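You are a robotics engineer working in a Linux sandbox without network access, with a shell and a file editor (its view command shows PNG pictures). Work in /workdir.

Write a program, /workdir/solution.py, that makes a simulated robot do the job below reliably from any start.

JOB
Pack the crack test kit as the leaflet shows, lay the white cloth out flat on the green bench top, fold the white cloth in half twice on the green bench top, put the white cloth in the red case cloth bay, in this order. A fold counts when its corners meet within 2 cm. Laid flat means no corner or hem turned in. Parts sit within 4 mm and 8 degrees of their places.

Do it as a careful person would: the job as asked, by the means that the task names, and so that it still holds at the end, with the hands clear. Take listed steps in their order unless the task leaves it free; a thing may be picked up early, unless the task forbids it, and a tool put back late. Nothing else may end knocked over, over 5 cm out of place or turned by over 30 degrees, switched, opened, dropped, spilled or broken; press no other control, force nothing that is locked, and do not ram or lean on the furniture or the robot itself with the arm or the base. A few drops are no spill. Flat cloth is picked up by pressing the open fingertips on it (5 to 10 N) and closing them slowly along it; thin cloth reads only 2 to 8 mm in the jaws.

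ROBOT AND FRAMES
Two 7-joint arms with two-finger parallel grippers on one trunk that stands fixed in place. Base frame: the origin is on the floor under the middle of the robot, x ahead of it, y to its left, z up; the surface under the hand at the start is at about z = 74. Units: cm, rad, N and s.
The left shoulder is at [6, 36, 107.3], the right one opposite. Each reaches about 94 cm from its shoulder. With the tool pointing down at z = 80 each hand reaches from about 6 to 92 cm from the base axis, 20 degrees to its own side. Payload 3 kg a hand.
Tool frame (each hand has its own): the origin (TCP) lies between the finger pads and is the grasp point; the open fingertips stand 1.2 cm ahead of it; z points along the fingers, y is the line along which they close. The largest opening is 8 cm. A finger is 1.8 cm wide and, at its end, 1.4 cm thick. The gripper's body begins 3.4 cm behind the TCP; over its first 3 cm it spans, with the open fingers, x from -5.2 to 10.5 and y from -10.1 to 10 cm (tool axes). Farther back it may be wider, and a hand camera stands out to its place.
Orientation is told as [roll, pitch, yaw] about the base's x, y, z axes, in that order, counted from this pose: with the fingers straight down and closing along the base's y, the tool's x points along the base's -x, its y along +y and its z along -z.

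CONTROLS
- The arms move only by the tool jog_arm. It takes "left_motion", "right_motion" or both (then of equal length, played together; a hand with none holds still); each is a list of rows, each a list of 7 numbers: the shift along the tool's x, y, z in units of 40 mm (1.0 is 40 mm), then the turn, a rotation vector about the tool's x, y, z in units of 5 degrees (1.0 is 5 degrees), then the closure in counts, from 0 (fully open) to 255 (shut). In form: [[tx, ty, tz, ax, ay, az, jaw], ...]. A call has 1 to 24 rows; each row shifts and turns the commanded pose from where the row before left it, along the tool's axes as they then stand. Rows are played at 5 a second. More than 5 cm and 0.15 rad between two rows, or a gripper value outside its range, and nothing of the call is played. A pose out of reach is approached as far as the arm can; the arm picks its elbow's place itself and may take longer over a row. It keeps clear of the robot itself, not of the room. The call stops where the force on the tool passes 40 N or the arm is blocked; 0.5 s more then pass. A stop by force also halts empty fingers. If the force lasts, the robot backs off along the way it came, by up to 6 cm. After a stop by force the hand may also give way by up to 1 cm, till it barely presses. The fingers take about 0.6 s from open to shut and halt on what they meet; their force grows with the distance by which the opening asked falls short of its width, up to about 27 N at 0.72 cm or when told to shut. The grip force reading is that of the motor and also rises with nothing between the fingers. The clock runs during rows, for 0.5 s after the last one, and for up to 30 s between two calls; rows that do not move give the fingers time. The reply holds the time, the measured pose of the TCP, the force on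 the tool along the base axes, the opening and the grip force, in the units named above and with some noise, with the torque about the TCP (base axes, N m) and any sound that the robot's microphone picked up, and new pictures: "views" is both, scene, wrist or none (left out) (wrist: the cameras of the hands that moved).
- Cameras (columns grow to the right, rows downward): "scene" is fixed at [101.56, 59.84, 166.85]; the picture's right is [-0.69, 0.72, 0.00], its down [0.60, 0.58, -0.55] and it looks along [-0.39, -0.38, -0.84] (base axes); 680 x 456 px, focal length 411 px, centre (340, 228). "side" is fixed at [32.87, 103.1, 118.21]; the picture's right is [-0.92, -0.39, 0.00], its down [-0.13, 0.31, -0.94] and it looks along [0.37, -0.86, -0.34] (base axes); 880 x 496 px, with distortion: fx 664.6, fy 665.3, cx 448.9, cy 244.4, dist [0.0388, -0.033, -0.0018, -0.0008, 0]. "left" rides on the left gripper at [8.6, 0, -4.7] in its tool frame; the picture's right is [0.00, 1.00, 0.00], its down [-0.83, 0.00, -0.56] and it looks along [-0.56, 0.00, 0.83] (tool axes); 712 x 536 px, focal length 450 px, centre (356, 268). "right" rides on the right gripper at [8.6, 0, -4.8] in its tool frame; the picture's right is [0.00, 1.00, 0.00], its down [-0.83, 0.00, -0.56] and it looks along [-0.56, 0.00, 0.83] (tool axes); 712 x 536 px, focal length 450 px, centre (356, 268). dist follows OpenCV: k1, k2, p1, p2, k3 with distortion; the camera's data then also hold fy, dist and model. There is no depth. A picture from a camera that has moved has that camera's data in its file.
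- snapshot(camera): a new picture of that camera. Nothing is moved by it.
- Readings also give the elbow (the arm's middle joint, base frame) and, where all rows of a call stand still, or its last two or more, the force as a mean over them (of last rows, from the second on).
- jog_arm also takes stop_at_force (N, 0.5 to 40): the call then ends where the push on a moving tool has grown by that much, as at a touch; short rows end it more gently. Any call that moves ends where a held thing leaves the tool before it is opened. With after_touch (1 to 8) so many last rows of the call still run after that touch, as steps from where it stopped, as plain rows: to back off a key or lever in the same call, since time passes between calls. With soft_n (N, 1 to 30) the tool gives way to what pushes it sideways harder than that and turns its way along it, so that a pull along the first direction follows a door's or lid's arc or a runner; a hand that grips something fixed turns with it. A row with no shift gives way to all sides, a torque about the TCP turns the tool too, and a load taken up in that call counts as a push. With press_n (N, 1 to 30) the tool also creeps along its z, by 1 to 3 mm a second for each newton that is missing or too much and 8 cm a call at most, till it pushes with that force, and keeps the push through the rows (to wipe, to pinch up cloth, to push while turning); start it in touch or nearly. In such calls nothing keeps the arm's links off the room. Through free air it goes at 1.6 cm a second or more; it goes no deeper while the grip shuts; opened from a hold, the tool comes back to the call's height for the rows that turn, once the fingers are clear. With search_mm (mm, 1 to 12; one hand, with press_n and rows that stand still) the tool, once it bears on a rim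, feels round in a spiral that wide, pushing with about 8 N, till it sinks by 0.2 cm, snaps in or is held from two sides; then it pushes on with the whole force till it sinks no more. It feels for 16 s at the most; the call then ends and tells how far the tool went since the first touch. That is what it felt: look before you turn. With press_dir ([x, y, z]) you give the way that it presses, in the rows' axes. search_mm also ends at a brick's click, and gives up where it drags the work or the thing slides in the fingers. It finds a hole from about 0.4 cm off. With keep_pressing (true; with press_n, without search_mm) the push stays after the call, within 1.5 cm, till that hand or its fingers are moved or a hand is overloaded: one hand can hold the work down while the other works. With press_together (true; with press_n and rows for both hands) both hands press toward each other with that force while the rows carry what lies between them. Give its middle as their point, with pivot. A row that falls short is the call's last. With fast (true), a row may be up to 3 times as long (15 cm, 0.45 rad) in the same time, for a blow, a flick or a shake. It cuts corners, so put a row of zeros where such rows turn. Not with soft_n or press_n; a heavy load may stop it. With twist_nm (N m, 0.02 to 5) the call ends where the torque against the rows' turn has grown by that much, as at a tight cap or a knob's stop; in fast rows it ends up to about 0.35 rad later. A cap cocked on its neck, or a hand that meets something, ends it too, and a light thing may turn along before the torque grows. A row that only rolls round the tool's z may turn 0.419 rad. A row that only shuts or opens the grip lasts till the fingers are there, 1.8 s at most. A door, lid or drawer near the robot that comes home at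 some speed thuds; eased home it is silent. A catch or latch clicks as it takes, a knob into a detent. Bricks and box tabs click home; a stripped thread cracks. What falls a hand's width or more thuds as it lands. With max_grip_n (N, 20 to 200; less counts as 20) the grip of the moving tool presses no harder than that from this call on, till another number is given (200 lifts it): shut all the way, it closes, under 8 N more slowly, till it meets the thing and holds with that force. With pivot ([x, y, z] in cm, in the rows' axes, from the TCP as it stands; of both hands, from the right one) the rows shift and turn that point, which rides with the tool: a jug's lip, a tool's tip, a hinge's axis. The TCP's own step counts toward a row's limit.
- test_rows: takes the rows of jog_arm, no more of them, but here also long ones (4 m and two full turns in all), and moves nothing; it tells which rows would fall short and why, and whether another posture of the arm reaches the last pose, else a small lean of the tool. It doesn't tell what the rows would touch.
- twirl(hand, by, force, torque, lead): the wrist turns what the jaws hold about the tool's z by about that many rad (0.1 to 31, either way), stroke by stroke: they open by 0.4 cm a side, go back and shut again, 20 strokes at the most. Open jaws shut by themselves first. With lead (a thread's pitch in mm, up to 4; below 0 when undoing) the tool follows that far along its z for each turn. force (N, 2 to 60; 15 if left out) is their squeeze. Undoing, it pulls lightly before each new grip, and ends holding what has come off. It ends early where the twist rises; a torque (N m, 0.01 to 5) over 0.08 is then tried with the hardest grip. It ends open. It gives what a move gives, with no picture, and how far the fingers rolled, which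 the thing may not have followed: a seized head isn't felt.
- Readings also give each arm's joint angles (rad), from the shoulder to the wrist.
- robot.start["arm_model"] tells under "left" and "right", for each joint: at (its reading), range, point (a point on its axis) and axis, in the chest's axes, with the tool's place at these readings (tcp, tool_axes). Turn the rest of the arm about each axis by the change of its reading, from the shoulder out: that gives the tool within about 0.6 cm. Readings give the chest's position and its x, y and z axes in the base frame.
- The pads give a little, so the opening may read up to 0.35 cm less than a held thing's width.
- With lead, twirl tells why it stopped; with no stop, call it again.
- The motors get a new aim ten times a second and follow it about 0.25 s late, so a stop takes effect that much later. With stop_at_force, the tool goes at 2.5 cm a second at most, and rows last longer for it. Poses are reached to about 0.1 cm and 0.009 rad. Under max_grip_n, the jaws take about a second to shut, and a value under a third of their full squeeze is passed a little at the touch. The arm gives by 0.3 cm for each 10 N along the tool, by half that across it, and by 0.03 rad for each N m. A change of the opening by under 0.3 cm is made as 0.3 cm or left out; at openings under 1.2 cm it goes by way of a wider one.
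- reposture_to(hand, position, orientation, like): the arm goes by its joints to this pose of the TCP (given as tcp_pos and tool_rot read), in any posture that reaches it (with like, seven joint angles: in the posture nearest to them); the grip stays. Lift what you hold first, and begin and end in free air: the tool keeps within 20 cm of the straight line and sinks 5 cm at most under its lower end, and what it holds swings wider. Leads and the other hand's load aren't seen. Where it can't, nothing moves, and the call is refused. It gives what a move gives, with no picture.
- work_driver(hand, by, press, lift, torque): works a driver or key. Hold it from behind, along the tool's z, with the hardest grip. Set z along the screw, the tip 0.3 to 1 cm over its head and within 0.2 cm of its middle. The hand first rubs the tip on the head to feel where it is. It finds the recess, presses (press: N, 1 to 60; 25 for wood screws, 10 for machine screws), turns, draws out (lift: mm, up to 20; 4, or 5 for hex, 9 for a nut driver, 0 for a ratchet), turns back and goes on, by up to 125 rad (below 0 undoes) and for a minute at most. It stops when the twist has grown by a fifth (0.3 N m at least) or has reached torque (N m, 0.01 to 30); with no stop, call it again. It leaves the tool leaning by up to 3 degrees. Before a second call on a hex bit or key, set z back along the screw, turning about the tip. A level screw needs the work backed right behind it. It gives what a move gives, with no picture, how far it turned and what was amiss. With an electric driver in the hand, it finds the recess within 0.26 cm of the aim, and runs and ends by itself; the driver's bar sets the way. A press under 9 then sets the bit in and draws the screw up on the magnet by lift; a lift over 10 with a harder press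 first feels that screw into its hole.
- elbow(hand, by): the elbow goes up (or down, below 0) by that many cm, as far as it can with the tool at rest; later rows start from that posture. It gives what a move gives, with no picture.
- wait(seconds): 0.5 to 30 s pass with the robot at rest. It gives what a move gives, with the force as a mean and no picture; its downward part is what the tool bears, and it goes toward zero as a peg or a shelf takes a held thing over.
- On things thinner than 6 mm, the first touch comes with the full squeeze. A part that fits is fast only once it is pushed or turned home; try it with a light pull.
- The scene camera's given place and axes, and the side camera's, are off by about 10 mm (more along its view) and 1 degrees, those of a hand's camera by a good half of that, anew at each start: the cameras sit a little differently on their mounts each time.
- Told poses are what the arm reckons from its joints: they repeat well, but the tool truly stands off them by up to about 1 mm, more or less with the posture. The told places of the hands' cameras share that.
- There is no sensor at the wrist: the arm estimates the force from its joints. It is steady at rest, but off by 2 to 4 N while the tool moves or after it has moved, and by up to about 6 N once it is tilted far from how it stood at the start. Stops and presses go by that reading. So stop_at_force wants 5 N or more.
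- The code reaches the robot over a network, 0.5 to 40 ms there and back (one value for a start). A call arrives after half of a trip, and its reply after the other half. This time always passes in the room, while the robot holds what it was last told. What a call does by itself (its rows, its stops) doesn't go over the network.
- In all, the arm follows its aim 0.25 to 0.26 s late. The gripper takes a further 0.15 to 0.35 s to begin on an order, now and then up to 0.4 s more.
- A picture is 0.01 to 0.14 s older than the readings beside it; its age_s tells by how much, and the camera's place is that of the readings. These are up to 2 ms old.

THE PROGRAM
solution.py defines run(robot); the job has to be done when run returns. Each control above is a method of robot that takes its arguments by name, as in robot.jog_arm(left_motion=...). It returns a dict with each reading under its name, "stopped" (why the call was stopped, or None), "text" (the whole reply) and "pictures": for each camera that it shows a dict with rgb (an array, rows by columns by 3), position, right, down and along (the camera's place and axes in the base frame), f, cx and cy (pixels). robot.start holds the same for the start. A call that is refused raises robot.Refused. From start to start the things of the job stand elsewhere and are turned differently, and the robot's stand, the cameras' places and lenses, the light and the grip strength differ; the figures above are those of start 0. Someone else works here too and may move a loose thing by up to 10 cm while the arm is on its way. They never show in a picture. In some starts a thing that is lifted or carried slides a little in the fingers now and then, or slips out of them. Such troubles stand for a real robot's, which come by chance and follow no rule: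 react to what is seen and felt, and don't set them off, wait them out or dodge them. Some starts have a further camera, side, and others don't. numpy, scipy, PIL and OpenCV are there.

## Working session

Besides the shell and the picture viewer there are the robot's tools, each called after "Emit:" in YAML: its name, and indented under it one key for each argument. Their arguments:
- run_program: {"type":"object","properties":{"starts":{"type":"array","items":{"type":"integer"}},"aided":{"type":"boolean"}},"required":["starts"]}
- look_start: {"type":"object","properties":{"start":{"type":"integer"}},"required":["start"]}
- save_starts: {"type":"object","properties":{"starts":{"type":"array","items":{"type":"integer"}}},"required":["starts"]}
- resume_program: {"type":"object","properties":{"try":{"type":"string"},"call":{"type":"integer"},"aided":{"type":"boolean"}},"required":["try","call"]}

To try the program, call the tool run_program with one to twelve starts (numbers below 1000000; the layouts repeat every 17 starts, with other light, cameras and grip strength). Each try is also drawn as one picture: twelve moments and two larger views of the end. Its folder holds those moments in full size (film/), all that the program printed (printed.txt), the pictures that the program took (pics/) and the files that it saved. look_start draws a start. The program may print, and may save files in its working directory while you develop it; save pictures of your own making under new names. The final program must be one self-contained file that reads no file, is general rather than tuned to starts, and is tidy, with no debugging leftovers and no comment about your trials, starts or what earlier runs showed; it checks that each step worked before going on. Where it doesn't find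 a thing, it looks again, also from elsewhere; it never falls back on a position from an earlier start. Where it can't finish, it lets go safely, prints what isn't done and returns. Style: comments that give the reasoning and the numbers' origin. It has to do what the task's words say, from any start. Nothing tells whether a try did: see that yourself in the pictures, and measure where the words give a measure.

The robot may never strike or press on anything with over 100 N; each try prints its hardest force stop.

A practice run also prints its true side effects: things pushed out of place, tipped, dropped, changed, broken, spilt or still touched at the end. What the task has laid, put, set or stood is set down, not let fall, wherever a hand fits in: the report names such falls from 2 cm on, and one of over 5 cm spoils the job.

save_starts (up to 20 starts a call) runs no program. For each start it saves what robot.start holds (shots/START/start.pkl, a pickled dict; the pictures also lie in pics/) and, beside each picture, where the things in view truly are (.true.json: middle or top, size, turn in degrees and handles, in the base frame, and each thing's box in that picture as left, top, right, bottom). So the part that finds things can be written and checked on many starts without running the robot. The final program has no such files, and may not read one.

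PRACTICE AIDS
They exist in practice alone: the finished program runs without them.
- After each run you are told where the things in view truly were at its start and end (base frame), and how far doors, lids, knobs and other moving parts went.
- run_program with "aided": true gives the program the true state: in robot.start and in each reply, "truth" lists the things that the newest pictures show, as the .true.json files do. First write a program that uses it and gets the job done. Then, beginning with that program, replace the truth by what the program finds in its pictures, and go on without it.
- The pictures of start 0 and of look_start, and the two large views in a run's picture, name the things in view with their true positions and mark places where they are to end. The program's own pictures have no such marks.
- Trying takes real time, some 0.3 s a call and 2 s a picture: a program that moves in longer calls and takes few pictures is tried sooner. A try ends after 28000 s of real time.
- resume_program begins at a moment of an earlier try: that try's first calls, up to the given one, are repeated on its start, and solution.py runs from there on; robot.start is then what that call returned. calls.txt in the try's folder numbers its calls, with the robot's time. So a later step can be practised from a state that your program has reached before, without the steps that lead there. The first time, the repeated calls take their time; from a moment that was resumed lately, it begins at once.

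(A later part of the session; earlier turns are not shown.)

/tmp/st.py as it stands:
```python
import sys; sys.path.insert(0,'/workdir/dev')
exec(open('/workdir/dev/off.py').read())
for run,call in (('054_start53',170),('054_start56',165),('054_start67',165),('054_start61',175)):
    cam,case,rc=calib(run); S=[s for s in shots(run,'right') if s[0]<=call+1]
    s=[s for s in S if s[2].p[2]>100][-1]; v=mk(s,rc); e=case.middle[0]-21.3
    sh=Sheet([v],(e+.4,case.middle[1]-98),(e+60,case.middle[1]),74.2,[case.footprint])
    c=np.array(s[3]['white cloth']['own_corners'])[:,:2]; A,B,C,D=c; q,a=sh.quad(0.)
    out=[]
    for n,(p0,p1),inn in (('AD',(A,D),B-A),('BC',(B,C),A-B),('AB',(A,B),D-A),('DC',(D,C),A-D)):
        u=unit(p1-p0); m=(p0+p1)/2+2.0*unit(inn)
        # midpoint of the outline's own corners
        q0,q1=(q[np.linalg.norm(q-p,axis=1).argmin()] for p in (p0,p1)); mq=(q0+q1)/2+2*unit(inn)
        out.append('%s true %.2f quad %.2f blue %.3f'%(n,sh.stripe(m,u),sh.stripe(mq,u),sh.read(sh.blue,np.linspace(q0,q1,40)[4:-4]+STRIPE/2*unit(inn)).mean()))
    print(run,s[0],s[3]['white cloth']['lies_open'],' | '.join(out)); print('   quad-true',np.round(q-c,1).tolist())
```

```bash
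cd /workdir; sed -n 292,312p dev/m8_cloth.py; cat dev/m1_motion.py dev/m2_room.py
```

```text
def laying_place(w, turns):
    """Where the middle of the held hem is to land. It lies as far left as case and leaflet allow, for the left
    arm's reach, and 34 cm from the bench's edge (more where that edge is close to the robot), or as near
    to that as the arms reach with fingers almost upright."""
    for x in np.arange(max(34, 64 - w.near_edge), 24, -1.5):
        options = []
        for y in w.case.middle[1] + np.arange(-43, -56, -1.0):
            stations = paths([facing(np.array([w.near_edge + ahead, y]), TOUCH_Z, span, turns=turns, reach=level_reach)
                              for ahead, span in ((22, 35), (x - 3, 35), (x + 4, 38))])
            room = min(Postures("left", stations["left"]).clearance(w.obstacles()).min(), 1.4)
            options.append((room, y, max(poses[-1].tilt for poses in stations.values())))
        _, y, tilt = max(options)
        if tilt < 0.26:
            break
    return x, y


def spread(w, styles):
    """Hangs the cloth by the two corners in front of the bench, draws the hem taut, and wipes the cloth
    over the bench's edge. A hem that touched down on the top first would stay tucked under."""
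import math
from dataclasses import dataclass, replace

import cv2
import numpy as np
from scipy import ndimage
from scipy.optimize import least_squares
from scipy.spatial.transform import Rotation

BENCH_Z = 74.0
HANDS = ("left", "right")
OTHER = {"left": "right", "right": "left"}
SHOULDER = {"left": np.array([6.0, 36.0, 107.3]), "right": np.array([6.0, -36.0, 107.3])}
TOOL_DOWN = np.diag([-1.0, 1.0, -1.0])
UP = np.array([0.0, 0.0, 1.0])
FINGERTIP = 1.2
FELL_SHORT = "the arm fell short"


class Unfinished(Exception):
    """A step cannot be completed."""


def unit(v):
    v = np.asarray(v, float)
    return v / np.maximum(np.linalg.norm(v, axis=-1, keepdims=True), 1e-9)


def heading(angle):
    return np.array([math.cos(angle), math.sin(angle)])


def wrap(angle, period=2 * math.pi):
    return (angle + period / 2) % period - period / 2


def at(xy, z):
    return np.array([xy[0], xy[1], z], float)


def turn_z(angle):
    c, s = math.cos(angle), math.sin(angle)
    return np.array([[c, -s, 0.0], [s, c, 0.0], [0.0, 0.0, 1.0]])


@dataclass(frozen=True)
class Pose:
    """A tool pose: place of the TCP, heading, forward tilt of the fingers, sideways roll, opening."""
    p: np.ndarray
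    yaw: float = 0.0
    tilt: float = 0.0
    roll: float = 0.0
    gap: float = 8.0

    @property
    def axes(self):
        angles = np.stack(np.broadcast_arrays(self.roll, -self.tilt, self.yaw), -1)
        return Rotation.from_euler("xyz", angles).as_matrix() @ TOOL_DOWN

    def but(self, **changes):
        return replace(self, **changes)

    def moved(self, by):
        return replace(self, p=self.p + by)

    def at_height(self, z):
        return replace(self, p=at(self.p, z))

    def toward(self, other, share):
        return Pose(*(a + (b - a) * share for a, b in zip(
            (self.p, self.yaw, self.tilt, self.roll, self.gap),
            (other.p, other.yaw, other.tilt, other.roll, other.gap))))


class Arms:
    def __init__(self, robot):
        self.robot = robot
        self.reply = robot.start
        self.aim = {}
        for hand in HANDS:
            self.aim[hand] = Pose(np.zeros(3))
            gap = 0.0 if self.reply[hand + "_grip_force"] > 5 else min(8.0, self.width(hand) + 0.02)
            self.aim[hand] = self.measured(hand).but(gap=gap)

    def width(self, hand):
        return self.reply[hand + "_width"]

    def force(self, hand):
        return np.array(self.reply.get(hand + "_mean force", self.reply[hand + "_wrist_force"]), float)

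    def measured(self, hand):
        roll, pitch, yaw = self.reply[hand + "_tool_rot"]
        aim = self.aim[hand]
        return Pose(np.array(self.reply[hand + "_tcp_pos"], float), aim.yaw + wrap(yaw - aim.yaw), -pitch, roll, aim.gap)

    def _steps(self, paths, step, turn):
        now = {hand: self.aim[hand] for hand in paths}
        steps = []
        for goals in zip(*paths.values()):
            goals = dict(zip(paths, goals))
            count = 1
            for hand, goal in goals.items():
                a = now[hand]
                angle = math.hypot(abs(goal.yaw - a.yaw) + abs(goal.roll - a.roll), goal.tilt - a.tilt)
                count = max(count, math.ceil(np.linalg.norm(goal.p - a.p) / step - 1e-6), math.ceil(angle / turn))
            steps += [{hand: now[hand].toward(goals[hand], i / count) for hand in goals} for i in range(1, count + 1)]
            now = goals
        return steps

    def _rows(self, hand, steps):
        rows, before = [], self.aim[hand]
        for poses in steps:
            pose, axes = poses[hand], before.axes
            turn = Rotation.from_matrix(axes.T @ pose.axes).as_rotvec(degrees=True)
            closure = min(255.0, max(0.0, 255 * (1 - pose.gap / 8)))
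            rows.append([float(v) for v in (*(axes.T @ (pose.p - before.p) / 4), *(turn / 5), closure)])
            before = pose
        return rows

    def _follow(self, hand, now):
        """Where the arm fell short or crept, later rows count from where it is. Errors under 0.25 cm
        and 0.013 rad are only the joints' friction, and the command itself is still the aim."""
        aim = self.aim[hand]
        if np.linalg.norm(aim.p - now.p) > 0.25:
            aim = aim.but(p=now.p)
        if Rotation.from_matrix(aim.axes.T @ now.axes).magnitude() > 0.013:
            aim = now.but(p=aim.p)
        self.aim[hand] = aim

    def play(self, paths, step=4.0, turn=0.13, **options):
        """Moves the hands through their lists of poses, in step. Returns why it stopped, or None."""
        steps = self._steps(paths, step, turn)
        for first in range(0, len(steps), 24):
            chunk = steps[first:first + 24]
            lines = {hand: [self.aim[hand]] + [poses[hand] for poses in chunk] for hand in paths}
            self.reply = self.robot.jog_arm(**{hand + "_motion": self._rows(hand, chunk) for hand in paths}, **options)
            stopped = self.reply["stopped"]
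            if "press_n" not in options and any(np.linalg.norm(self.measured(hand).p - line[-1].p) > 2.0 for hand, line in lines.items()):
                stopped = stopped or FELL_SHORT
            for hand, line in lines.items():
                self.aim[hand] = line[-1]
                now = self.measured(hand)
                if stopped:
                    fine = [a.toward(b, s) for a, b in zip(line, line[1:]) for s in np.linspace(0, 1, 11)]
                    self.aim[hand] = min(fine, key=lambda q: np.linalg.norm(q.p - now.p) + 5 * abs(q.yaw - now.yaw) + 5 * abs(q.tilt - now.tilt))
                self._follow(hand, now)
            if stopped:
                return stopped
        return None

    def would_reach(self, paths):
        steps = self._steps(paths, 400.0, 10.0)
        return "fall short" not in self.robot.test_rows(**{hand + "_motion": self._rows(hand, steps) for hand in paths})["text"]

    def twist(self, hand):
        """How far the upper arm has rolled from elbow up, or the forearm beyond the 0.7 rad that sideways leans need.
        The arm lets both drift to keep other joints off their ends."""
        joints = self.reply[hand + "_joint angles"]
        return max(abs(joints[2]), abs(joints[4]) - 0.7)

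    def reposture(self, hand, pose, like):
        try:
            self.reply = self.robot.reposture_to(hand=hand, position=pose.p.tolist(), orientation=[pose.roll, -pose.tilt, pose.yaw], like=like)
        except self.robot.Refused:
            return
        self.aim[hand] = pose.but(gap=self.aim[hand].gap)
        self._follow(hand, self.measured(hand))

    def move(self, hand, *poses, **options):
        return self.play({hand: list(poses)}, **options)

    def set_gap(self, hand, gap, **options):
        self.aim[hand] = self.aim[hand].but(gap=gap)
        return self.move(hand, self.aim[hand], **options)


# ---------------------------------------------------------------- reach and clearance

@dataclass(frozen=True)
class Column:
    """An obstacle that stands on the bench: a box with rounded corners, up to the height top."""
    middle: np.ndarray
    top: float
    half: tuple = (0.0, 0.0)
    radius: float = 0.0
    yaw: float = 0.0

    def distance(self, points):
        local = np.abs((points[..., :2] - self.middle) @ turn_z(self.yaw)[:2, :2]) - self.half
        beside = np.linalg.norm(np.maximum(local, 0), axis=-1) + np.minimum(local.max(-1), 0) - self.radius
        above = points[..., 2] - self.top
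        return np.hypot(np.maximum(beside, 0), np.maximum(above, 0)) + np.minimum(np.maximum(beside, above), 0)


def lattice(*axes):
    return np.stack(np.meshgrid(*axes, indexing="ij"), -1).reshape(-1, len(axes))


# The rigid part of the hand in the tool frame: body, connector, camera with its bracket.
HAND_POINTS = np.vstack([lattice([-1.7, 1.7], np.linspace(-10.3, 10.3, 11), [-3.4]),
                         lattice([-2.4, 2.4], np.linspace(-10.3, 10.3, 11), [-5.5, -9.5]),
                         lattice([-3.2, 3.2], np.linspace(-10.0, 10.0, 7), [-13.0]),
                         lattice([-5.2, -3.6], [-1.5, 0.0, 1.5], [-4.0, -6.3, -8.6]),
                         lattice([7.4, 9.2, 11.1], [-2.1, 0.0, 2.1], [-4.7, -6.7, -8.8]),
                         lattice([4.8], [-2.0, 2.0], [-7.0])])


def finger_points(gap):
    section = np.array([[0.0, 1.2], [1.4, 1.2], [1.4, -0.3], [2.0, -1.5], [2.6, -2.7]])
    return np.array([[x, side * (gap / 2 + y), z] for x in (-0.9, 0.9) for side in (-1, 1) for y, z in section])


def dot(a, b):
    return (a * b).sum(-1)


class Postures:
    """How an arm stands, elbow up, for each of a list of tool poses (link lengths from arm_model)."""

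    def __init__(self, hand, poses):
        p, yaw, tilt, roll = (np.array(v) for v in zip(*((q.p, q.yaw, q.tilt, q.roll) for q in poses)))
        self.p, self.axes, self.gap = p, Pose(p, yaw, tilt, roll).axes, max(q.gap for q in poses)
        fingers = self.axes[..., 2]
        flange = p - 20.7 * fingers
        wrist = flange + 8.8 * unit(SHOULDER[hand] - flange)
        for _ in range(3):
            span = np.linalg.norm(wrist - SHOULDER[hand], axis=-1)
            line = unit(wrist - SHOULDER[hand])
            left = unit(np.cross(UP, line))
            # Upper arm (32.7) and forearm (39.3) form a triangle; the forearm's axis is 0.21 rad steeper.
            drop = np.arccos(np.clip((39.3 ** 2 + span ** 2 - 32.7 ** 2) / (78.6 * span), -1, 1))[:, None] + 0.21
            forearm = np.cos(drop) * line - np.sin(drop) * np.cross(line, left)
            hinge = np.cross(forearm, fingers)
            # The wrist's hinge is square to forearm and fingers. It stays level when they are in line.
            level = np.abs(dot(fingers, left)) < 0.15
            across = unit(np.where(level[:, None], left - dot(left, fingers)[:, None] * fingers, hinge))
            wrist = flange - 8.8 * np.cross(fingers, across)
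        twist = yaw + wrap(np.arctan2(-dot(across, self.axes[..., 0]), dot(across, self.axes[..., 1])) - yaw)
        twist *= 1 if hand == "left" else -1
        bend = np.arctan2(dot(hinge, across), dot(forearm, fingers))
        # Margins in cm (a rad counts 10): elbow stretched or folded, the last joint's ends, wrist bent
        # too far either way, and a hinge that stands on end.
        self.elbow_spare = np.minimum(71.3 - span, span - 27.0)
        self.spare = np.min([self.elbow_spare, 10 * (1.9 - twist), 10 * (twist + 3.45), 10 * (2.25 - bend),
                             10 * (bend - np.where(level, -0.3, 0.3)), 10 * dot(across, left) - 2], axis=0)
        # Balls that cover the wrist, its housing (13 cm to the arm's left) and the forearm.
        back, side, self.radii = np.array([(0, 0, 5.6), (0, 4, 5.3), (0, 8.5, 5.0), (7, 8, 4.2), (14, 7, 4.0),
                                           (20, 3, 5.5), (27, 0, 6.0)]).T
        self.balls = wrist[:, None] - back[:, None] * forearm[:, None] + side[:, None] * across[:, None]

    def clearance(self, columns, load=None):
        """The least distance of the arm, and of a load's points (tool frame), from the obstacles.
        These are solid down to the bench, so a clear pose can also be reached straight from above."""
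        local = np.vstack([HAND_POINTS, finger_points(self.gap)] + ([] if load is None else [load]))
        points = np.concatenate([self.p[:, None] + local @ self.axes.transpose(0, 2, 1), self.balls], 1)
        radii = np.r_[np.zeros(len(local)), self.radii]
        over_bench = points[:, :len(HAND_POINTS), 2].min(1) - BENCH_Z
        return np.min([over_bench] + [(column.distance(points) - radii).min(1) for column in columns], axis=0)


def between(a, b):
    count = math.ceil(max(np.linalg.norm(b.p - a.p) / 2.0, abs(b.yaw - a.yaw) / 0.2, abs(b.tilt - a.tilt) / 0.2, 1))
    return [a.toward(b, i / count) for i in range(count + 1)]


def route(hand, start, goal, columns, load=None, margin=1.5):
    """Up, across and down: the lowest way that clears everything by the margin."""
    options = []
    for z in np.arange(min(start.p[2], goal.p[2]), max(start.p[2], goal.p[2], 120.0) + 1, 1.5):
        ends = [q.at_height(max(z, q.p[2])) for q in (start, goal)]
        options.append((Postures(hand, between(*ends)).clearance(columns, load).min(), ends))
        if options[-1][0] >= margin:
            break
    return max(options, key=lambda option: option[0])[1] + [goal]


CAMERA_PLACE = np.array([8.6, 0.0, -4.75])
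CAMERA_AXIS = np.array([-0.556, 0.0, 0.831])
CAMERA_SLANT = 0.59


def looking(hand, xy, distance, yaw):
    """The pose from which the hand's camera sees xy in its middle, as steeply as the arm allows."""
    poses = [Pose(np.zeros(3), yaw, slant - CAMERA_SLANT) for slant in sorted(np.arange(-0.4, 0.91, 0.05), key=abs)]
    poses = [q.but(p=at(xy, BENCH_Z) - q.axes @ (CAMERA_PLACE + distance * CAMERA_AXIS)) for q in poses]
    return poses[np.argmax(np.minimum(Postures(hand, poses).spare, 1.0))]
```

```bash
cd /workdir; cat dev/m7_sheet.py; cat /tmp/k7.py; cat tools/st.py; tail -60 runs/068_start177/notes.txt | cut -c1-260
```

```text
# ---------------------------------------------------------------- seeing the cloth

CLOTH_SIDE = 37.0
STRIPE = 0.85
CELL = 0.1


def left_of(v):
    return np.array([-v[1], v[0]])


def bearing_of(v):
    return math.atan2(v[1], v[0])


def line_through(points):
    line = cv2.fitLine(points.astype(np.float32), cv2.DIST_HUBER, 0.1, 0.01, 0.01).ravel().astype(float)
    return line[2:], line[:2]


def crossing(first, second):
    (p, u), (q, v) = first, second
    return p + u * ((q - p) @ left_of(v)) / (u @ left_of(v))


@dataclass(frozen=True)
class Corner:
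    """A corner of the cloth's outline, the ways its two legs run, and how unlike a true corner it is."""
    xy: np.ndarray
    legs: tuple
    doubt: float


class Sheet:
    """The cloth from above. The pictures are projected on the level z between the places low and high,
    each spot from the one that sees it most steeply; the cloth is the largest pale patch off the columns."""

    def __init__(self, views, low, high, z, columns=()):
        self.low = np.array(low)
        xs, ys = (np.arange(a, b, CELL) for a, b in zip(low, high))
        spots = lattice(xs, ys, [z]).reshape(len(xs), len(ys), 3)
        steepest, cover, self.light, self.blue = np.zeros((4, len(xs), len(ys)), np.float32)
        for view in views:
            pixels = np.clip(view.project(spots), -9, 9999).astype(np.float32)
            pale = (1 - view.map("bench")) * (1 - view.map("red")) * (1 - view.map("dark"))
            free, pale, tones = (cv2.remap(layer, pixels, None, cv2.INTER_LINEAR) for layer in (view.map("free"), pale, view.tones))
            steep = (free > 0.99) * unit(view.eye - spots)[..., 2]
            better = steep > steepest
            steepest[better], cover[better] = steep[better], pale[better]
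            self.light[better], self.blue[better] = tones[better, 2], tones[better, 1] - tones[better, 0]
        coarse = spots[::5, ::5]
        taken = np.min([np.ones(coarse.shape[:2])] + [column.distance(coarse) for column in columns], axis=0) < 0.4
        cover[np.kron(taken, np.ones((5, 5), bool))[:len(xs), :len(ys)]] = 0
        patches, _ = ndimage.label(ndimage.binary_opening(cv2.GaussianBlur(cover, (0, 0), 1) > 0.5, iterations=2))
        self.mask = ndimage.binary_fill_holes(patches == 1 + np.bincount(patches.ravel(), minlength=2)[1:].argmax())
        self.area = self.mask.sum() * CELL ** 2
        # Less than half the twice folded cloth is no cloth.
        self.found = self.area > CLOTH_SIDE ** 2 / 8
        self.whole = self.found and not (ndimage.binary_dilation(self.mask, iterations=4) & (steepest == 0)).any()
        if self.found:
            contour = max(cv2.findContours(self.mask.astype(np.uint8), cv2.RETR_EXTERNAL, cv2.CHAIN_APPROX_NONE)[0], key=len)
            ring = ndimage.gaussian_filter1d(self.low + CELL * contour[:, 0, ::-1], 1.5, axis=0, mode="wrap")
            run = np.r_[0, np.cumsum(np.linalg.norm(np.diff(ring, axis=0), axis=1))]
            self.outline = np.transpose([np.interp(np.arange(0, run[-1], CELL), run, ring[:, i]) for i in (0, 1)])
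            self.middle = self.low + CELL * np.argwhere(self.mask).mean(0)
            self.depth = CELL * ndimage.distance_transform_edt(self.mask)

    def read(self, layer, xy):
        return ndimage.map_coordinates(layer, np.moveaxis((xy - self.low) / CELL, -1, 0), order=1)

    def profile(self, layer, xy, along, steps):
        """The layer along a line through xy, as a mean over 1.2 cm across it."""
        return self.read(layer, xy + steps[:, None, None] * along + np.linspace(-0.6, 0.6, 7)[:, None] * left_of(along)).mean(1)

    def edge(self, xy, outward):
        """How far outward from xy the cloth ends; 0 where no edge is seen within 4 cm."""
        steps = np.arange(-4, 4.01, CELL / 2)
        covered = self.profile(self.mask.astype(float), xy, outward, steps) > 0.5
        return steps[covered].max() if covered.any() and not covered[-1] else 0.0

    def stripe(self, xy, along):
        """How far along from xy the middle of the nearest blue stripe lies."""
        steps = np.arange(-4, 4.01, CELL / 2)
        blue = ndimage.gaussian_filter1d(self.profile(self.blue, xy, along, steps), STRIPE / CELL)
        return steps[np.argmax(np.where(np.abs(steps) < 2.5, blue, -9))]

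    def inner_spots(self, depth):
        """Spots 1 cm apart that lie at least this far inside the outline."""
        return self.low + np.argwhere(self.depth[::10, ::10] > depth) * 10 * CELL

    def corners(self):
        """The outline's corners, the likeliest first. A true corner is square, its hems are straight and
        the pattern runs along them; where a crease meets a hem, that hem runs slantwise into the corner."""
        ring, reach, corners = self.outline, round(3.5 / CELL), []
        ahead, back = (unit(np.roll(ring, shift, 0) - ring) for shift in (-reach, reach))
        sharpness = np.where(self.read(self.depth, ring + ahead + back) > 0, dot(ahead, back), -1)
        for index in np.flatnonzero((sharpness > -0.6) & (sharpness == ndimage.maximum_filter1d(sharpness, reach, mode="wrap"))):
            sides = [ring[(index + way * np.arange(6, reach)) % len(ring)] for way in (1, -1)]
            lines = [line_through(side) for side in sides]
            legs = tuple(u * np.sign(u @ (p - ring[index])) for p, u in lines)
            if abs(legs[0] @ legs[1]) < 0.7:
                xy, steps = crossing(*lines), np.arange(0.5, 3.7, 0.2)
                light = self.read(self.light, xy + steps[:, None, None] * legs[0] + steps[:, None] * legs[1])
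                slantwise = (light - light.mean(0) - light.mean(1)[:, None] + light.mean()).std()
                crooked = max(np.std((side - p) @ left_of(u)) for side, (p, u) in zip(sides, lines))
                corners.append(Corner(xy, legs, abs(legs[0] @ legs[1]) / 0.3 + slantwise / 0.03 + crooked / 0.1))
        return sorted(corners, key=lambda corner: corner.doubt)

    def quad(self, angle):
        """The four sides' crossings, near left, near right, far right and far left for one who faces about
        the heading angle, and the heading that is truly square to the cloth."""
        middle, _, degrees = cv2.minAreaRect(self.outline.astype(np.float32))
        angle += wrap(math.radians(degrees) - angle, math.pi / 2)
        local = (self.outline - middle) @ turn_z(angle)[:2, :2]
        local /= np.abs(local).max(0)
        lines = [line_through(self.outline[(local[:, axis] * sign > 0) & (np.abs(local[:, 1 - axis]) < np.minimum(0.8, np.abs(local[:, axis])))])
                 for axis, sign in ((1, 1), (0, -1), (1, -1), (0, 1))]
        corners = np.array([crossing(lines[i], lines[(i + 1) % 4]) for i in range(4)])
        return corners, bearing_of(corners[2] + corners[3] - corners[0] - corners[1])

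    def misfit(self, angle, depth, width):
        """By how much its sides are shorter and longer than those of a rectangle, and its corners blunt."""
        corners = self.quad(angle)[0]
        excess = np.linalg.norm(corners - np.roll(corners, -1, 0), axis=1) - [width, depth, width, depth]
        return -excess.min(), excess.max(), np.linalg.norm(self.outline - corners[:, None], axis=2).min(1).max()
import re,glob,numpy as np,ast,sys
np.set_printoptions(precision=1,suppress=True,sign=' ',floatmode='fixed')
for d in sorted(glob.glob('/workdir/runs/%s_start*'%sys.argv[1])):
    L=open(d+'/notes.txt').read().split('\n'); S={}; W=''
    for l in L:
        m=re.match(r'\[(\d+) \d+s\] CLOTH ([a-z ]+?) [\d./]+ (\[\[.*\]\])',l)
        if m: S[m[2]]=np.array(ast.literal_eval(m[3])); S[m[2]+'#']=m[1]
        if 'widths' in l: W=l.split('widths')[1]
        if 'aims' in l: aims=np.array([[float(v) for v in a.split()] for a in re.findall(r'\[([^\]]*)\]',l)[1:]])
    if 'square' not in S: continue
    print(d[-3:],open(d+'/printed.txt').read().strip()[:32],W,'calls',S['ridge#'] if 'ridge#' in S else '',S['pinched#'],S['square#'])
    b=S['before']; A,B,C,D=b[:,:2]; u=(B+C-A-D); u/=np.linalg.norm(u); v=np.array([-u[1],u[0]])
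    # open-side hand: nearest to the hems
    k=np.argmin([abs((a[:2]-A)@v) for a in aims]); o=aims[k][:2]; inward=v*np.sign((aims[1-k][:2]-A)@v)
    for t in ('before','ridge','pinched'):
        if t in S: print('   %-8s len from aim A,D | B,C'%t,np.abs((S[t][[0,3,1,2],:2]-o)@u),' lateral',(S[t][[0,3,1,2],:2]-o)@inward)
    h=S['hanging']; print('   hanging  z',h[[0,3,1,2],2]-h[:,2].mean(),' lat',(h[[0,3,1,2],1]-h[:,1].mean())*np.sign(inward[1]))
    s=S['square']; print('   square   long',-(s[[0,3,1,2],0]-s[:,0].mean()),' lat',(s[[0,3,1,2],1]-s[:,1].mean())*np.sign(inward[1]),'max %.1f'%max(np.linalg.norm(p-q) for p in s[:,:2] for q in s[:,:2]))
"""st.py run: corners relative to the mean at each stage"""
import sys,glob,re,ast,numpy as np
run=sys.argv[1]; only=sys.argv[2].split(',') if len(sys.argv)>2 else None
def stages(d):
    out=[]
    for l in open(d+'/notes.txt'):
        m=re.match(r'\[(\d+) .*?\] CLOTH (.*?) \S+ (\[\[.*\]\])',l)
        if m: out.append((m[2],int(m[1]),np.array(ast.literal_eval(m[3]))))
        m=re.match(r'\[(\d+) .*?\] (widths?|VAR|aims) (.*)',l)
        if m: out.append((m[2],int(m[1]),m[3]))
    return out
f=lambda v:'('+' '.join('%4.1f'%x for x in v)+')'
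if __name__=='__main__':
  for d in sorted(glob.glob('/workdir/runs/%s_start*'%run)):
    if only and d.split('start')[1] not in only: continue
    S=stages(d); print(d.split('start')[1], open(d+'/printed.txt').read().strip().split('\n')[-1][:11]); fold=1
    for tag,n,c in S:
        if tag.startswith('width'): print('     w',c,end='')
        if isinstance(c,str) or tag in('seen','flat','pinched','turned'): continue
        A,B,C,D=c
        if fold==1 and tag in('hanging','strip'): print('  %3d %-9s A-D'%(n,tag),f(A-D),'B-C',f(B-C),end='\n' if tag=='strip' else '')
        elif fold==2 and tag=='before': print('  %3d %-9s A-D'%(n,tag),f(A-D),'B-C',f(B-C),'len %.1f %.1f'%(np.linalg.norm(A-B),np.linalg.norm(D-C)),end='')
        elif fold==2:
            m=c.mean(0); R=np.eye(3)
            if tag.startswith('bay') or tag=='dropped': R=np.array([[0,1,0],[-1,0,0],[0,0,1]])
            print(('\n' if tag=='hanging' else '')+'  %3d %-10s'%(n,tag),' '.join(k+f((R@(c[i]-m))[[2,1] if tag=='hanging' else [0,1]]) for k,i in zip('ADCB',(0,3,2,1))),'%.1f'%max(np.linalg.norm((a-b)[:3]) for a in c for b in c),end='\n' if tag!='bay pinch' else '')
        if tag=='strip': fold=2
[274 556s] CLOTH seen 0.25 [[56.0, -28.5, 74.1], [61.5, -22.9, 74.1], [59.3, -24.1, 74.1], [54.5, -24.9, 74.1]] 0.25 76.90
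[274 556s] Sheet.misfit  -> (19.56 -17.49 1.61)
[274 556s] is_flat  -> False
[274 556s] plan_lift  -> ([0.0, 0.0] 0.00 {left:P[63.8, -15.0, 75.5] y-1.50 t0.00 r0.00 g5.0 right:P[55.4, -24.3, 75.5] y0.16 t0.00 r0.00 g5.0})
[276 565s] STOP stopped in row 21 (right hand): the force on the tool passed its limit at 40 N (the readings are from after the stop) (hand on the other arm); the commanded pose is now the measured one
[280 579s] CLOTH seen 0.25 [[56.0, -28.5, 74.1], [61.5, -22.9, 74.1], [59.3, -24.1, 74.1], [54.5, -24.9, 74.1]] 0.25 76.90
[280 579s] Sheet.misfit  -> (19.60 -17.50 1.67)
[280 579s] is_flat  -> False
[280 579s] plan_lift  -> ([0.0, 0.0] 0.00 {left:P[63.8, -14.9, 75.5] y-1.51 t0.00 r0.00 g5.0 right:P[55.4, -24.2, 75.5] y0.15 t0.00 r0.00 g5.0})
[282 588s] STOP stopped in row 21 (left hand): the force on the tool passed its limit at 40 N (the readings are from after the stop) (hand on the other arm); the commanded pose is now the measured one
[286 600s] CLOTH seen 0.25 [[56.0, -28.5, 74.1], [61.5, -22.9, 74.1], [59.3, -24.1, 74.1], [54.5, -24.9, 74.1]] 0.25 76.90
[286 600s] Sheet.misfit  -> (19.52 -17.52 1.71)
[286 600s] is_flat  -> False
[286 600s] plan_lift  -> ([0.0, 0.0] 0.00 {left:P[63.8, -15.0, 75.5] y-1.51 t0.00 r0.00 g5.0 right:P[55.4, -24.3, 75.5] y0.16 t0.00 r0.00 g5.0})
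[288 609s] STOP stopped in row 21 (left hand): the force on the tool passed its limit at 40 N (the readings are from after the stop); the commanded pose is now the measured one
[292 622s] CLOTH seen 0.25 [[56.0, -28.5, 74.1], [61.5, -22.9, 74.1], [59.3, -24.1, 74.1], [54.5, -24.9, 74.1]] 0.25 76.90
[292 622s] Sheet.misfit  -> (19.58 -17.48 1.67)
[292 622s] is_flat  -> False
[292 622s] plan_lift  -> ([0.0, 0.0] 0.00 {left:P[63.7, -14.9, 75.5] y-1.53 t0.00 r0.00 g5.0 right:P[55.4, -24.2, 75.5] y0.15 t0.00 r0.00 g5.0})
[294 631s] STOP stopped in row 21 (left hand): the force on the tool passed its limit at 40 N (the readings are from after the stop); the commanded pose is now the measured one
[296 641s] Traceback (most recent call last):
  File "solution.py", line 2097, in run
    try: go(LOG)
         ~~^^^^^
  File "solution.py", line 2169, in run
    LOG.cap = 640; choose(robot); real_run(robot); mark(' t%d' % LOG.t)
                                  ~~~~~~~~^^^^^^^
  File "solution.py", line 2038, in run
    stow_cloth(w)
    ~~~~~~~~~~^^^
  File "solution.py", line 2008, in stow_cloth
    flat = lay_flat(w)
  File "solution.py", line 2155, in h
    try: r = g(*a, **k)
             ~^^^^^^^^^
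  File "solution.py", line 1805, in lay_flat
    sheet = see_cloth(w, near=near)
  File "solution.py", line 1448, in see_cloth
    views.append(w.look_at(hand, xy, distance, yaw))
                 ~~~~~~~~~^^^^^^^^^^^^^^^^^^^^^^^^^
  File "solution.py", line 864, in look_at
    self.go(hand, poses[np.argmax(np.minimum(Postures(hand, poses).clearance(self.obstacles()), 3.0))])
    ~~~~~~~^^^^^^^^^^^^^^^^^^^^^^^^^^^^^^^^^^^^^^^^^^^^^^^^^^^^^^^^^^^^^^^^^^^^^^^^^^^^^^^^^^^^^^^^^^^^
  File "solution.py", line 852, in go
    stopped = FELL_SHORT if self.arms.twist(hand) > 1.25 else self.travel(hand, goal)
                                                              ~~~~~~~~~~~^^^^^^^^^^^^
  File "solution.py", line 839, in travel
    return self.arms.move(hand, *route(hand, self.arms.aim[hand], goal, self.obstacles(without), load, margin), turn=0.145)
           ~~~~~~~~~~~~~~^^^^^^^^^^^^^^^^^^^^^^^^^^^^^^^^^^^^^^^^^^^^^^^^^^^^^^^^^^^^^^^^^^^^^^^^^^^^^^^^^^^^^^^^^^^^^^^^^^
  File "solution.py", line 170, in move
    return self.play({hand: list(poses)}, **options)
           ~~~~~~~~~^^^^^^^^^^^^^^^^^^^^^^^^^^^^^^^^
  File "solution.py", line 136, in play
    self.reply = self.robot.jog_arm(**{hand + "_motion": self._rows(hand, chunk) for hand in paths}, **options)
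                 ~~~~~~~~~~~~~~~~~~^^^^^^^^^^^^^^^^^^^^^^^^^^^^^^^^^^^^^^^^^^^^^^^^^^^^^^^^^^^^^^^^^^^^^^^^^^^^
  File "solution.py", line 2062, in f
    if s.t > s.cap: raise RuntimeError('cap')
                    ^^^^^^^^^^^^^^^^^^^^^^^^^
RuntimeError: cap
```

```bash
cd /workdir; python /tmp/k7.py 068 | cut -c1-150; python /tmp/k7.py 067 | grep -v -e '^   ridge' -e '^   pinched' | cut -c1-150
```

```text
167 f5.0 aim(-0.3, 0.0) r2.2 soft0 r  0.64 0.42 calls 273 280 290
   before   len from aim A,D | B,C [ 18.7  18.5  18.6  18.8]  lateral [-1.9 -1.5 -1.8 -1.5]
   ridge    len from aim A,D | B,C [ 17.5  17.3  17.6  17.8]  lateral [-2.1 -1.7 -1.8 -1.5]
   pinched  len from aim A,D | B,C [ 13.5  13.3  14.1  14.9]  lateral [-2.5 -1.9 -1.7 -1.0]
   hanging  z [ 1.3  0.3 -0.2 -1.3]  lat [-1.8 -0.2  0.4  1.6]
   square   long [-0.4 -0.2 -0.4  1.1]  lat [-0.8 -0.1 -0.1  1.0] max 2.3
168 f5.9 aim(-0.3, 0.0) r2.2 soft0 r  0.36 0.41 calls 228 235 244
   before   len from aim A,D | B,C [ 18.4  10.5  18.3  18.5]  lateral [-0.7 -3.2 -2.4 -1.6]
   ridge    len from aim A,D | B,C [ 17.5   9.9  17.3  17.7]  lateral [-0.8 -3.2 -2.5 -1.6]
   pinched  len from aim A,D | B,C [ 14.4   6.7  13.7  14.8]  lateral [-0.5 -3.2 -2.6 -1.4]
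   hanging  z [ 0.2 -0.4  0.9 -0.8]  lat [-0.0  1.0 -1.0  0.2]
   square   long [ 0.2  0.8 -1.5  0.5]  lat [-0.0  1.1 -1.5  0.5] max 3.5
169 f8.0 aim(-0.3, 0.0) r1.8 soft0 r  0.46 0.40 calls 211 218 227
   before   len from aim A,D | B,C [ 18.8  18.7  18.6  17.8]  lateral [-1.4 -1.0 -0.5 -1.9]
   ridge    len from aim A,D | B,C [ 17.8  18.0  17.9  17.2]  lateral [-1.8 -1.3 -0.1 -1.6]
   pinched  len from aim A,D | B,C [ 14.8  15.1  14.2  13.8]  lateral [-0.8 -0.3  0.1 -1.3]
   hanging  z [-0.1 -0.9  0.4  0.7]  lat [-0.0  0.4  1.5 -1.8]
   square   long [ 0.6  1.1 -0.9 -1.0]  lat [-0.3  0.1  1.8 -1.6] max 3.4
171 f5.0 aim(-0.3, 0.25) r2.2 soft0   0.37 0.41 calls 267 274 283
   before   len from aim A,D | B,C [ 19.1  13.4  18.3  18.2]  lateral [-1.8 -1.5 -1.7 -1.5]
   ridge    len from aim A,D | B,C [ 17.8  12.0  17.3  17.3]  lateral [-2.2 -1.6 -1.8 -1.5]
   pinched  len from aim A,D | B,C [ 14.5   8.9  14.1  14.7]  lateral [-2.1 -1.1 -1.3 -0.7]
   hanging  z [ 0.8 -0.8  0.7 -0.6]  lat [-1.1  1.2 -0.5  0.4]
   square   long [-0.3  0.9 -1.0  0.4]  lat [-1.1  1.0 -0.3  0.6] max 2.4
172 f5.9 aim(-0.3, 0.25) r1.8 soft0   0.40 0.76 calls 216 223 232
   before   len from aim A,D | B,C [ 18.4   6.2  17.9  17.2]  lateral [-1.5 -2.6 -1.6 -2.5]
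   ridge    len from aim A,D | B,C [ 17.5   5.4  17.3  16.6]  lateral [-1.9 -2.5 -1.4 -2.3]
   pinched  len from aim A,D | B,C [ 14.5   2.4  14.1  13.6]  lateral [-2.2 -2.0 -1.3 -2.1]
   hanging  z [-2.2  8.6 -3.4 -3.1]  lat [-0.1 -0.1  0.7 -0.4]
   square   long [ 3.2 -7.1  2.1  1.9]  lat [-1.3  0.3  0.9  0.1] max 10.5
173 f5.0 aim(-0.65, -0.1) r2.2 soft0  0.68 0.81 calls 209 216 225
   before   len from aim A,D | B,C [ 18.8  18.8  18.6  18.2]  lateral [-2.2 -0.1 -1.3 -1.0]
   ridge    len from aim A,D | B,C [ 17.4  17.7  17.6  17.3]  lateral [-2.6 -1.0 -1.2 -0.8]
   pinched  len from aim A,D | B,C [ 14.2  14.5  14.1  13.9]  lateral [-2.4 -1.2 -1.8 -1.4]
   hanging  z [-0.1 -0.8  0.5  0.5]  lat [ 0.3  1.8 -1.3 -0.7]
   square   long [ 0.6  1.0 -0.8 -0.9]  lat [ 0.5  1.8 -1.3 -0.9] max 3.6
174 f5.9 aim(-0.65, -0.1) r1.8 soft0  0.39 0.69 calls 234 241 250
   before   len from aim A,D | B,C [ 19.0  18.1  18.4  18.9]  lateral [-1.3 -1.6 -1.7 -1.1]
   ridge    len from aim A,D | B,C [ 18.0  17.2  17.6  18.1]  lateral [-1.5 -1.7 -1.7 -1.1]
   pinched  len from aim A,D | B,C [ 15.4  15.1  13.9  15.1]  lateral [-0.9 -0.8 -2.0 -1.1]
   hanging  z [-0.1 -0.6  1.4 -0.5]  lat [ 0.6  1.1 -1.7 -0.2]
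   square   long [ 0.4  0.7 -1.4  0.2]  lat [ 0.5  1.1 -1.4 -0.2] max 3.3
175 f8.0 aim(-0.65, 0.15) r2.2 soft0  0.64 0.66 calls 231 238 247
   before   len from aim A,D | B,C [ 19.2  18.6  18.5  17.0]  lateral [-1.2 -1.8 -1.1 -1.9]
   ridge    len from aim A,D | B,C [ 17.9  17.8  17.3  16.4]  lateral [-0.8 -1.3 -0.8 -1.5]
   pinched  len from aim A,D | B,C [ 15.0  15.1  14.2  13.6]  lateral [-0.8 -1.3 -0.2 -1.0]
   hanging  z [-0.2 -0.9  0.6  0.6]  lat [ 0.5  0.2 -0.1 -0.4]
   square   long [ 0.5  1.1 -0.8 -0.9]  lat [-0.1  0.3  0.3 -0.5] max 2.2
176 f5.9 aim(-0.3, 0.0) r2.2 soft1 r  0.70 0.59 calls 225 232 241
   before   len from aim A,D | B,C [ 18.8  18.9  18.8  17.4]  lateral [-0.2 -1.2  1.0 -2.3]
   ridge    len from aim A,D | B,C [ 18.1  18.1  17.9  16.4]  lateral [ 0.4 -1.0  1.2 -2.2]
   pinched  len from aim A,D | B,C [ 14.2  14.0  14.2  12.8]  lateral [-0.0 -1.5 -0.2 -3.0]
   hanging  z [ 0.1 -0.4  0.3 -0.0]  lat [ 1.3  0.2  0.1 -1.5]
   square   long [ 0.2  0.4 -0.3 -0.2]  lat [ 1.5  0.0  0.3 -1.8] max 3.3
178 f5.0 aim(-0.65, 0.15) r1.8 soft0  0.51 0.43 calls 252 259 268
   before   len from aim A,D | B,C [ 19.2   8.4  18.1  17.9]  lateral [-1.3 -2.4 -2.1 -1.5]
   ridge    len from aim A,D | B,C [ 18.1   7.4  17.2  17.1]  lateral [-2.1 -2.4 -2.3 -1.6]
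   pinched  len from aim A,D | B,C [ 14.6   4.0  14.0  14.0]  lateral [-2.7 -2.2 -2.5 -1.8]
   hanging  z [-1.5  3.0  0.0 -1.5]  lat [ 1.6  1.7 -2.9 -0.5]
   square   long [ 1.9 -2.0 -0.7  0.9]  lat [ 0.9  2.2 -2.3 -0.7] max 4.7
156 in(9.2, 4.6) ridge2.2 11N packed  0.40 0.49 calls 206 213 222
   before   len from aim A,D | B,C [ 18.6  18.7  18.7  18.7]  lateral [-2.0 -1.2 -1.7 -1.5]
   hanging  z [ 1.2  0.3 -0.5 -0.9]  lat [-1.4 -0.1  0.3  1.2]
   square   long [-0.5  0.0 -0.2  0.6]  lat [-1.1 -0.1  0.1  1.1] max 2.5
157 in(7.4, 2.3) ridge2.2 17N packed  0.44 0.72 calls 226 233 242
   before   len from aim A,D | B,C [ 18.7  18.1  18.8  19.0]  lateral [-1.7 -1.5 -1.7 -1.5]
   hanging  z [ 1.0  0.2 -0.0 -1.0]  lat [-1.2 -0.1  0.0  1.2]
   square   long [-0.4  0.1 -0.4  0.8]  lat [-1.0 -0.1  0.1  1.2] max 2.5
158 in(9.2, 2.3) ridge2.2 11N packed  0.35 0.42 calls 208 215 224
   before   len from aim A,D | B,C [ 18.3  18.0  18.9  19.3]  lateral [-1.7 -1.4 -1.9 -1.1]
   hanging  z [ 1.5 -0.9  0.5 -0.9]  lat [-1.5  1.1 -0.4  0.6]
   square   long [-0.6  0.8 -0.9  0.5]  lat [-1.0  0.8 -0.4  0.5] max 2.3
159 in(9.2, 4.6) ridge2.2 17N packed  0.42 0.42 calls 202 209 218
   before   len from aim A,D | B,C [ 18.4  18.1  18.8  18.9]  lateral [-2.0 -1.3 -1.7 -1.6]
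   hanging  z [ 1.2  0.7  0.0 -2.0]  lat [-1.3 -0.2 -0.1  1.7]
   square   long [-0.7 -0.1 -0.7  1.5]  lat [-1.3 -0.2 -0.1  1.5] max 3.6
160 in(7.4, 2.3) ridge2.2 11N packed  0.35 0.44 calls 212 219 228
   before   len from aim A,D | B,C [ 18.5  18.2  18.9  19.5]  lateral [-1.3 -1.2 -1.8 -0.7]
   hanging  z [ 0.4 -0.5  0.8 -0.7]  lat [-0.3  0.7 -0.9  0.4]
   square   long [ 0.0  0.8 -1.2  0.5]  lat [-0.7  0.6 -0.7  0.7] max 2.4
161 in(9.2, 2.3) ridge1.5 17N packed  0.68 0.46 calls 240 247 256
   before   len from aim A,D | B,C [ 18.4  17.9  18.9  19.3]  lateral [-2.1 -1.6 -2.0 -1.6]
   hanging  z [ 0.3 -0.4  0.8 -0.7]  lat [-1.0  0.2 -0.1  0.8]
   square   long [ 0.0  0.4 -1.0  0.5]  lat [-1.2  0.1  0.2  0.9] max 2.2
162 in(9.2, 4.6) ridge1.5 11N packed  0.74 0.47 calls 272 279 288
   before   len from aim A,D | B,C [ 18.4  18.6  18.9  18.7]  lateral [-2.0 -1.2 -1.6 -1.6]
   hanging  z [ 1.6 -0.5 -0.4 -0.6]  lat [-1.3  1.3 -0.1  0.1]
   square   long [-1.0  0.6  0.1  0.1]  lat [-0.9  1.1  0.0 -0.2] max 2.6
163 in(7.4, 2.3) ridge1.5 17N packed  0.77 0.45 calls 213 220 230
   before   len from aim A,D | B,C [ 18.6  18.3  19.0  19.2]  lateral [-1.6 -1.4 -1.7 -1.3]
   hanging  z [ 0.4 -0.5  0.7 -0.7]  lat [ 0.4  1.5 -1.3 -0.4]
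   square   long [ 0.3  0.7 -1.3  0.3]  lat [ 0.5  1.6 -1.5 -0.7] max 3.7
164 in(9.2, 2.3) ridge2.9 11N packed  0.42 0.45 calls 268 276 286
   before   len from aim A,D | B,C [ 18.7  18.0  18.8  18.9]  lateral [-1.9 -1.5 -1.9 -1.5]
   hanging  z [ 1.0  1.2 -0.3 -1.8]  lat [-1.2  0.2 -0.2  1.3]
   square   long [-0.5 -0.3 -0.4  1.1]  lat [-1.5 -0.1  0.1  1.5] max 3.4
165 in(9.2, 4.6) ridge2.9 17N packed  0.33 0.79 calls 272 279 288
   before   len from aim A,D | B,C [ 18.4  18.3  18.9  19.1]  lateral [-1.8 -1.3 -2.0 -1.2]
   hanging  z [ 0.8  0.2  0.2 -1.3]  lat [-0.8  0.1 -0.3  1.1]
   square   long [-0.6 -0.2 -0.3  1.2]  lat [-1.1 -0.2  0.0  1.2] max 2.9
166 in(7.4, 2.3) ridge2.9 11N packed  0.62 0.44 calls 259 266 276
   before   len from aim A,D | B,C [ 18.6  18.4  18.9  18.9]  lateral [-1.4 -1.2 -1.8 -0.9]
   hanging  z [ 1.2  0.3 -0.3 -1.3]  lat [-1.2 -0.3  0.0  1.4]
   square   long [-0.6  0.0 -0.4  0.9]  lat [-1.6 -0.8  0.5  1.9] max 3.8
```

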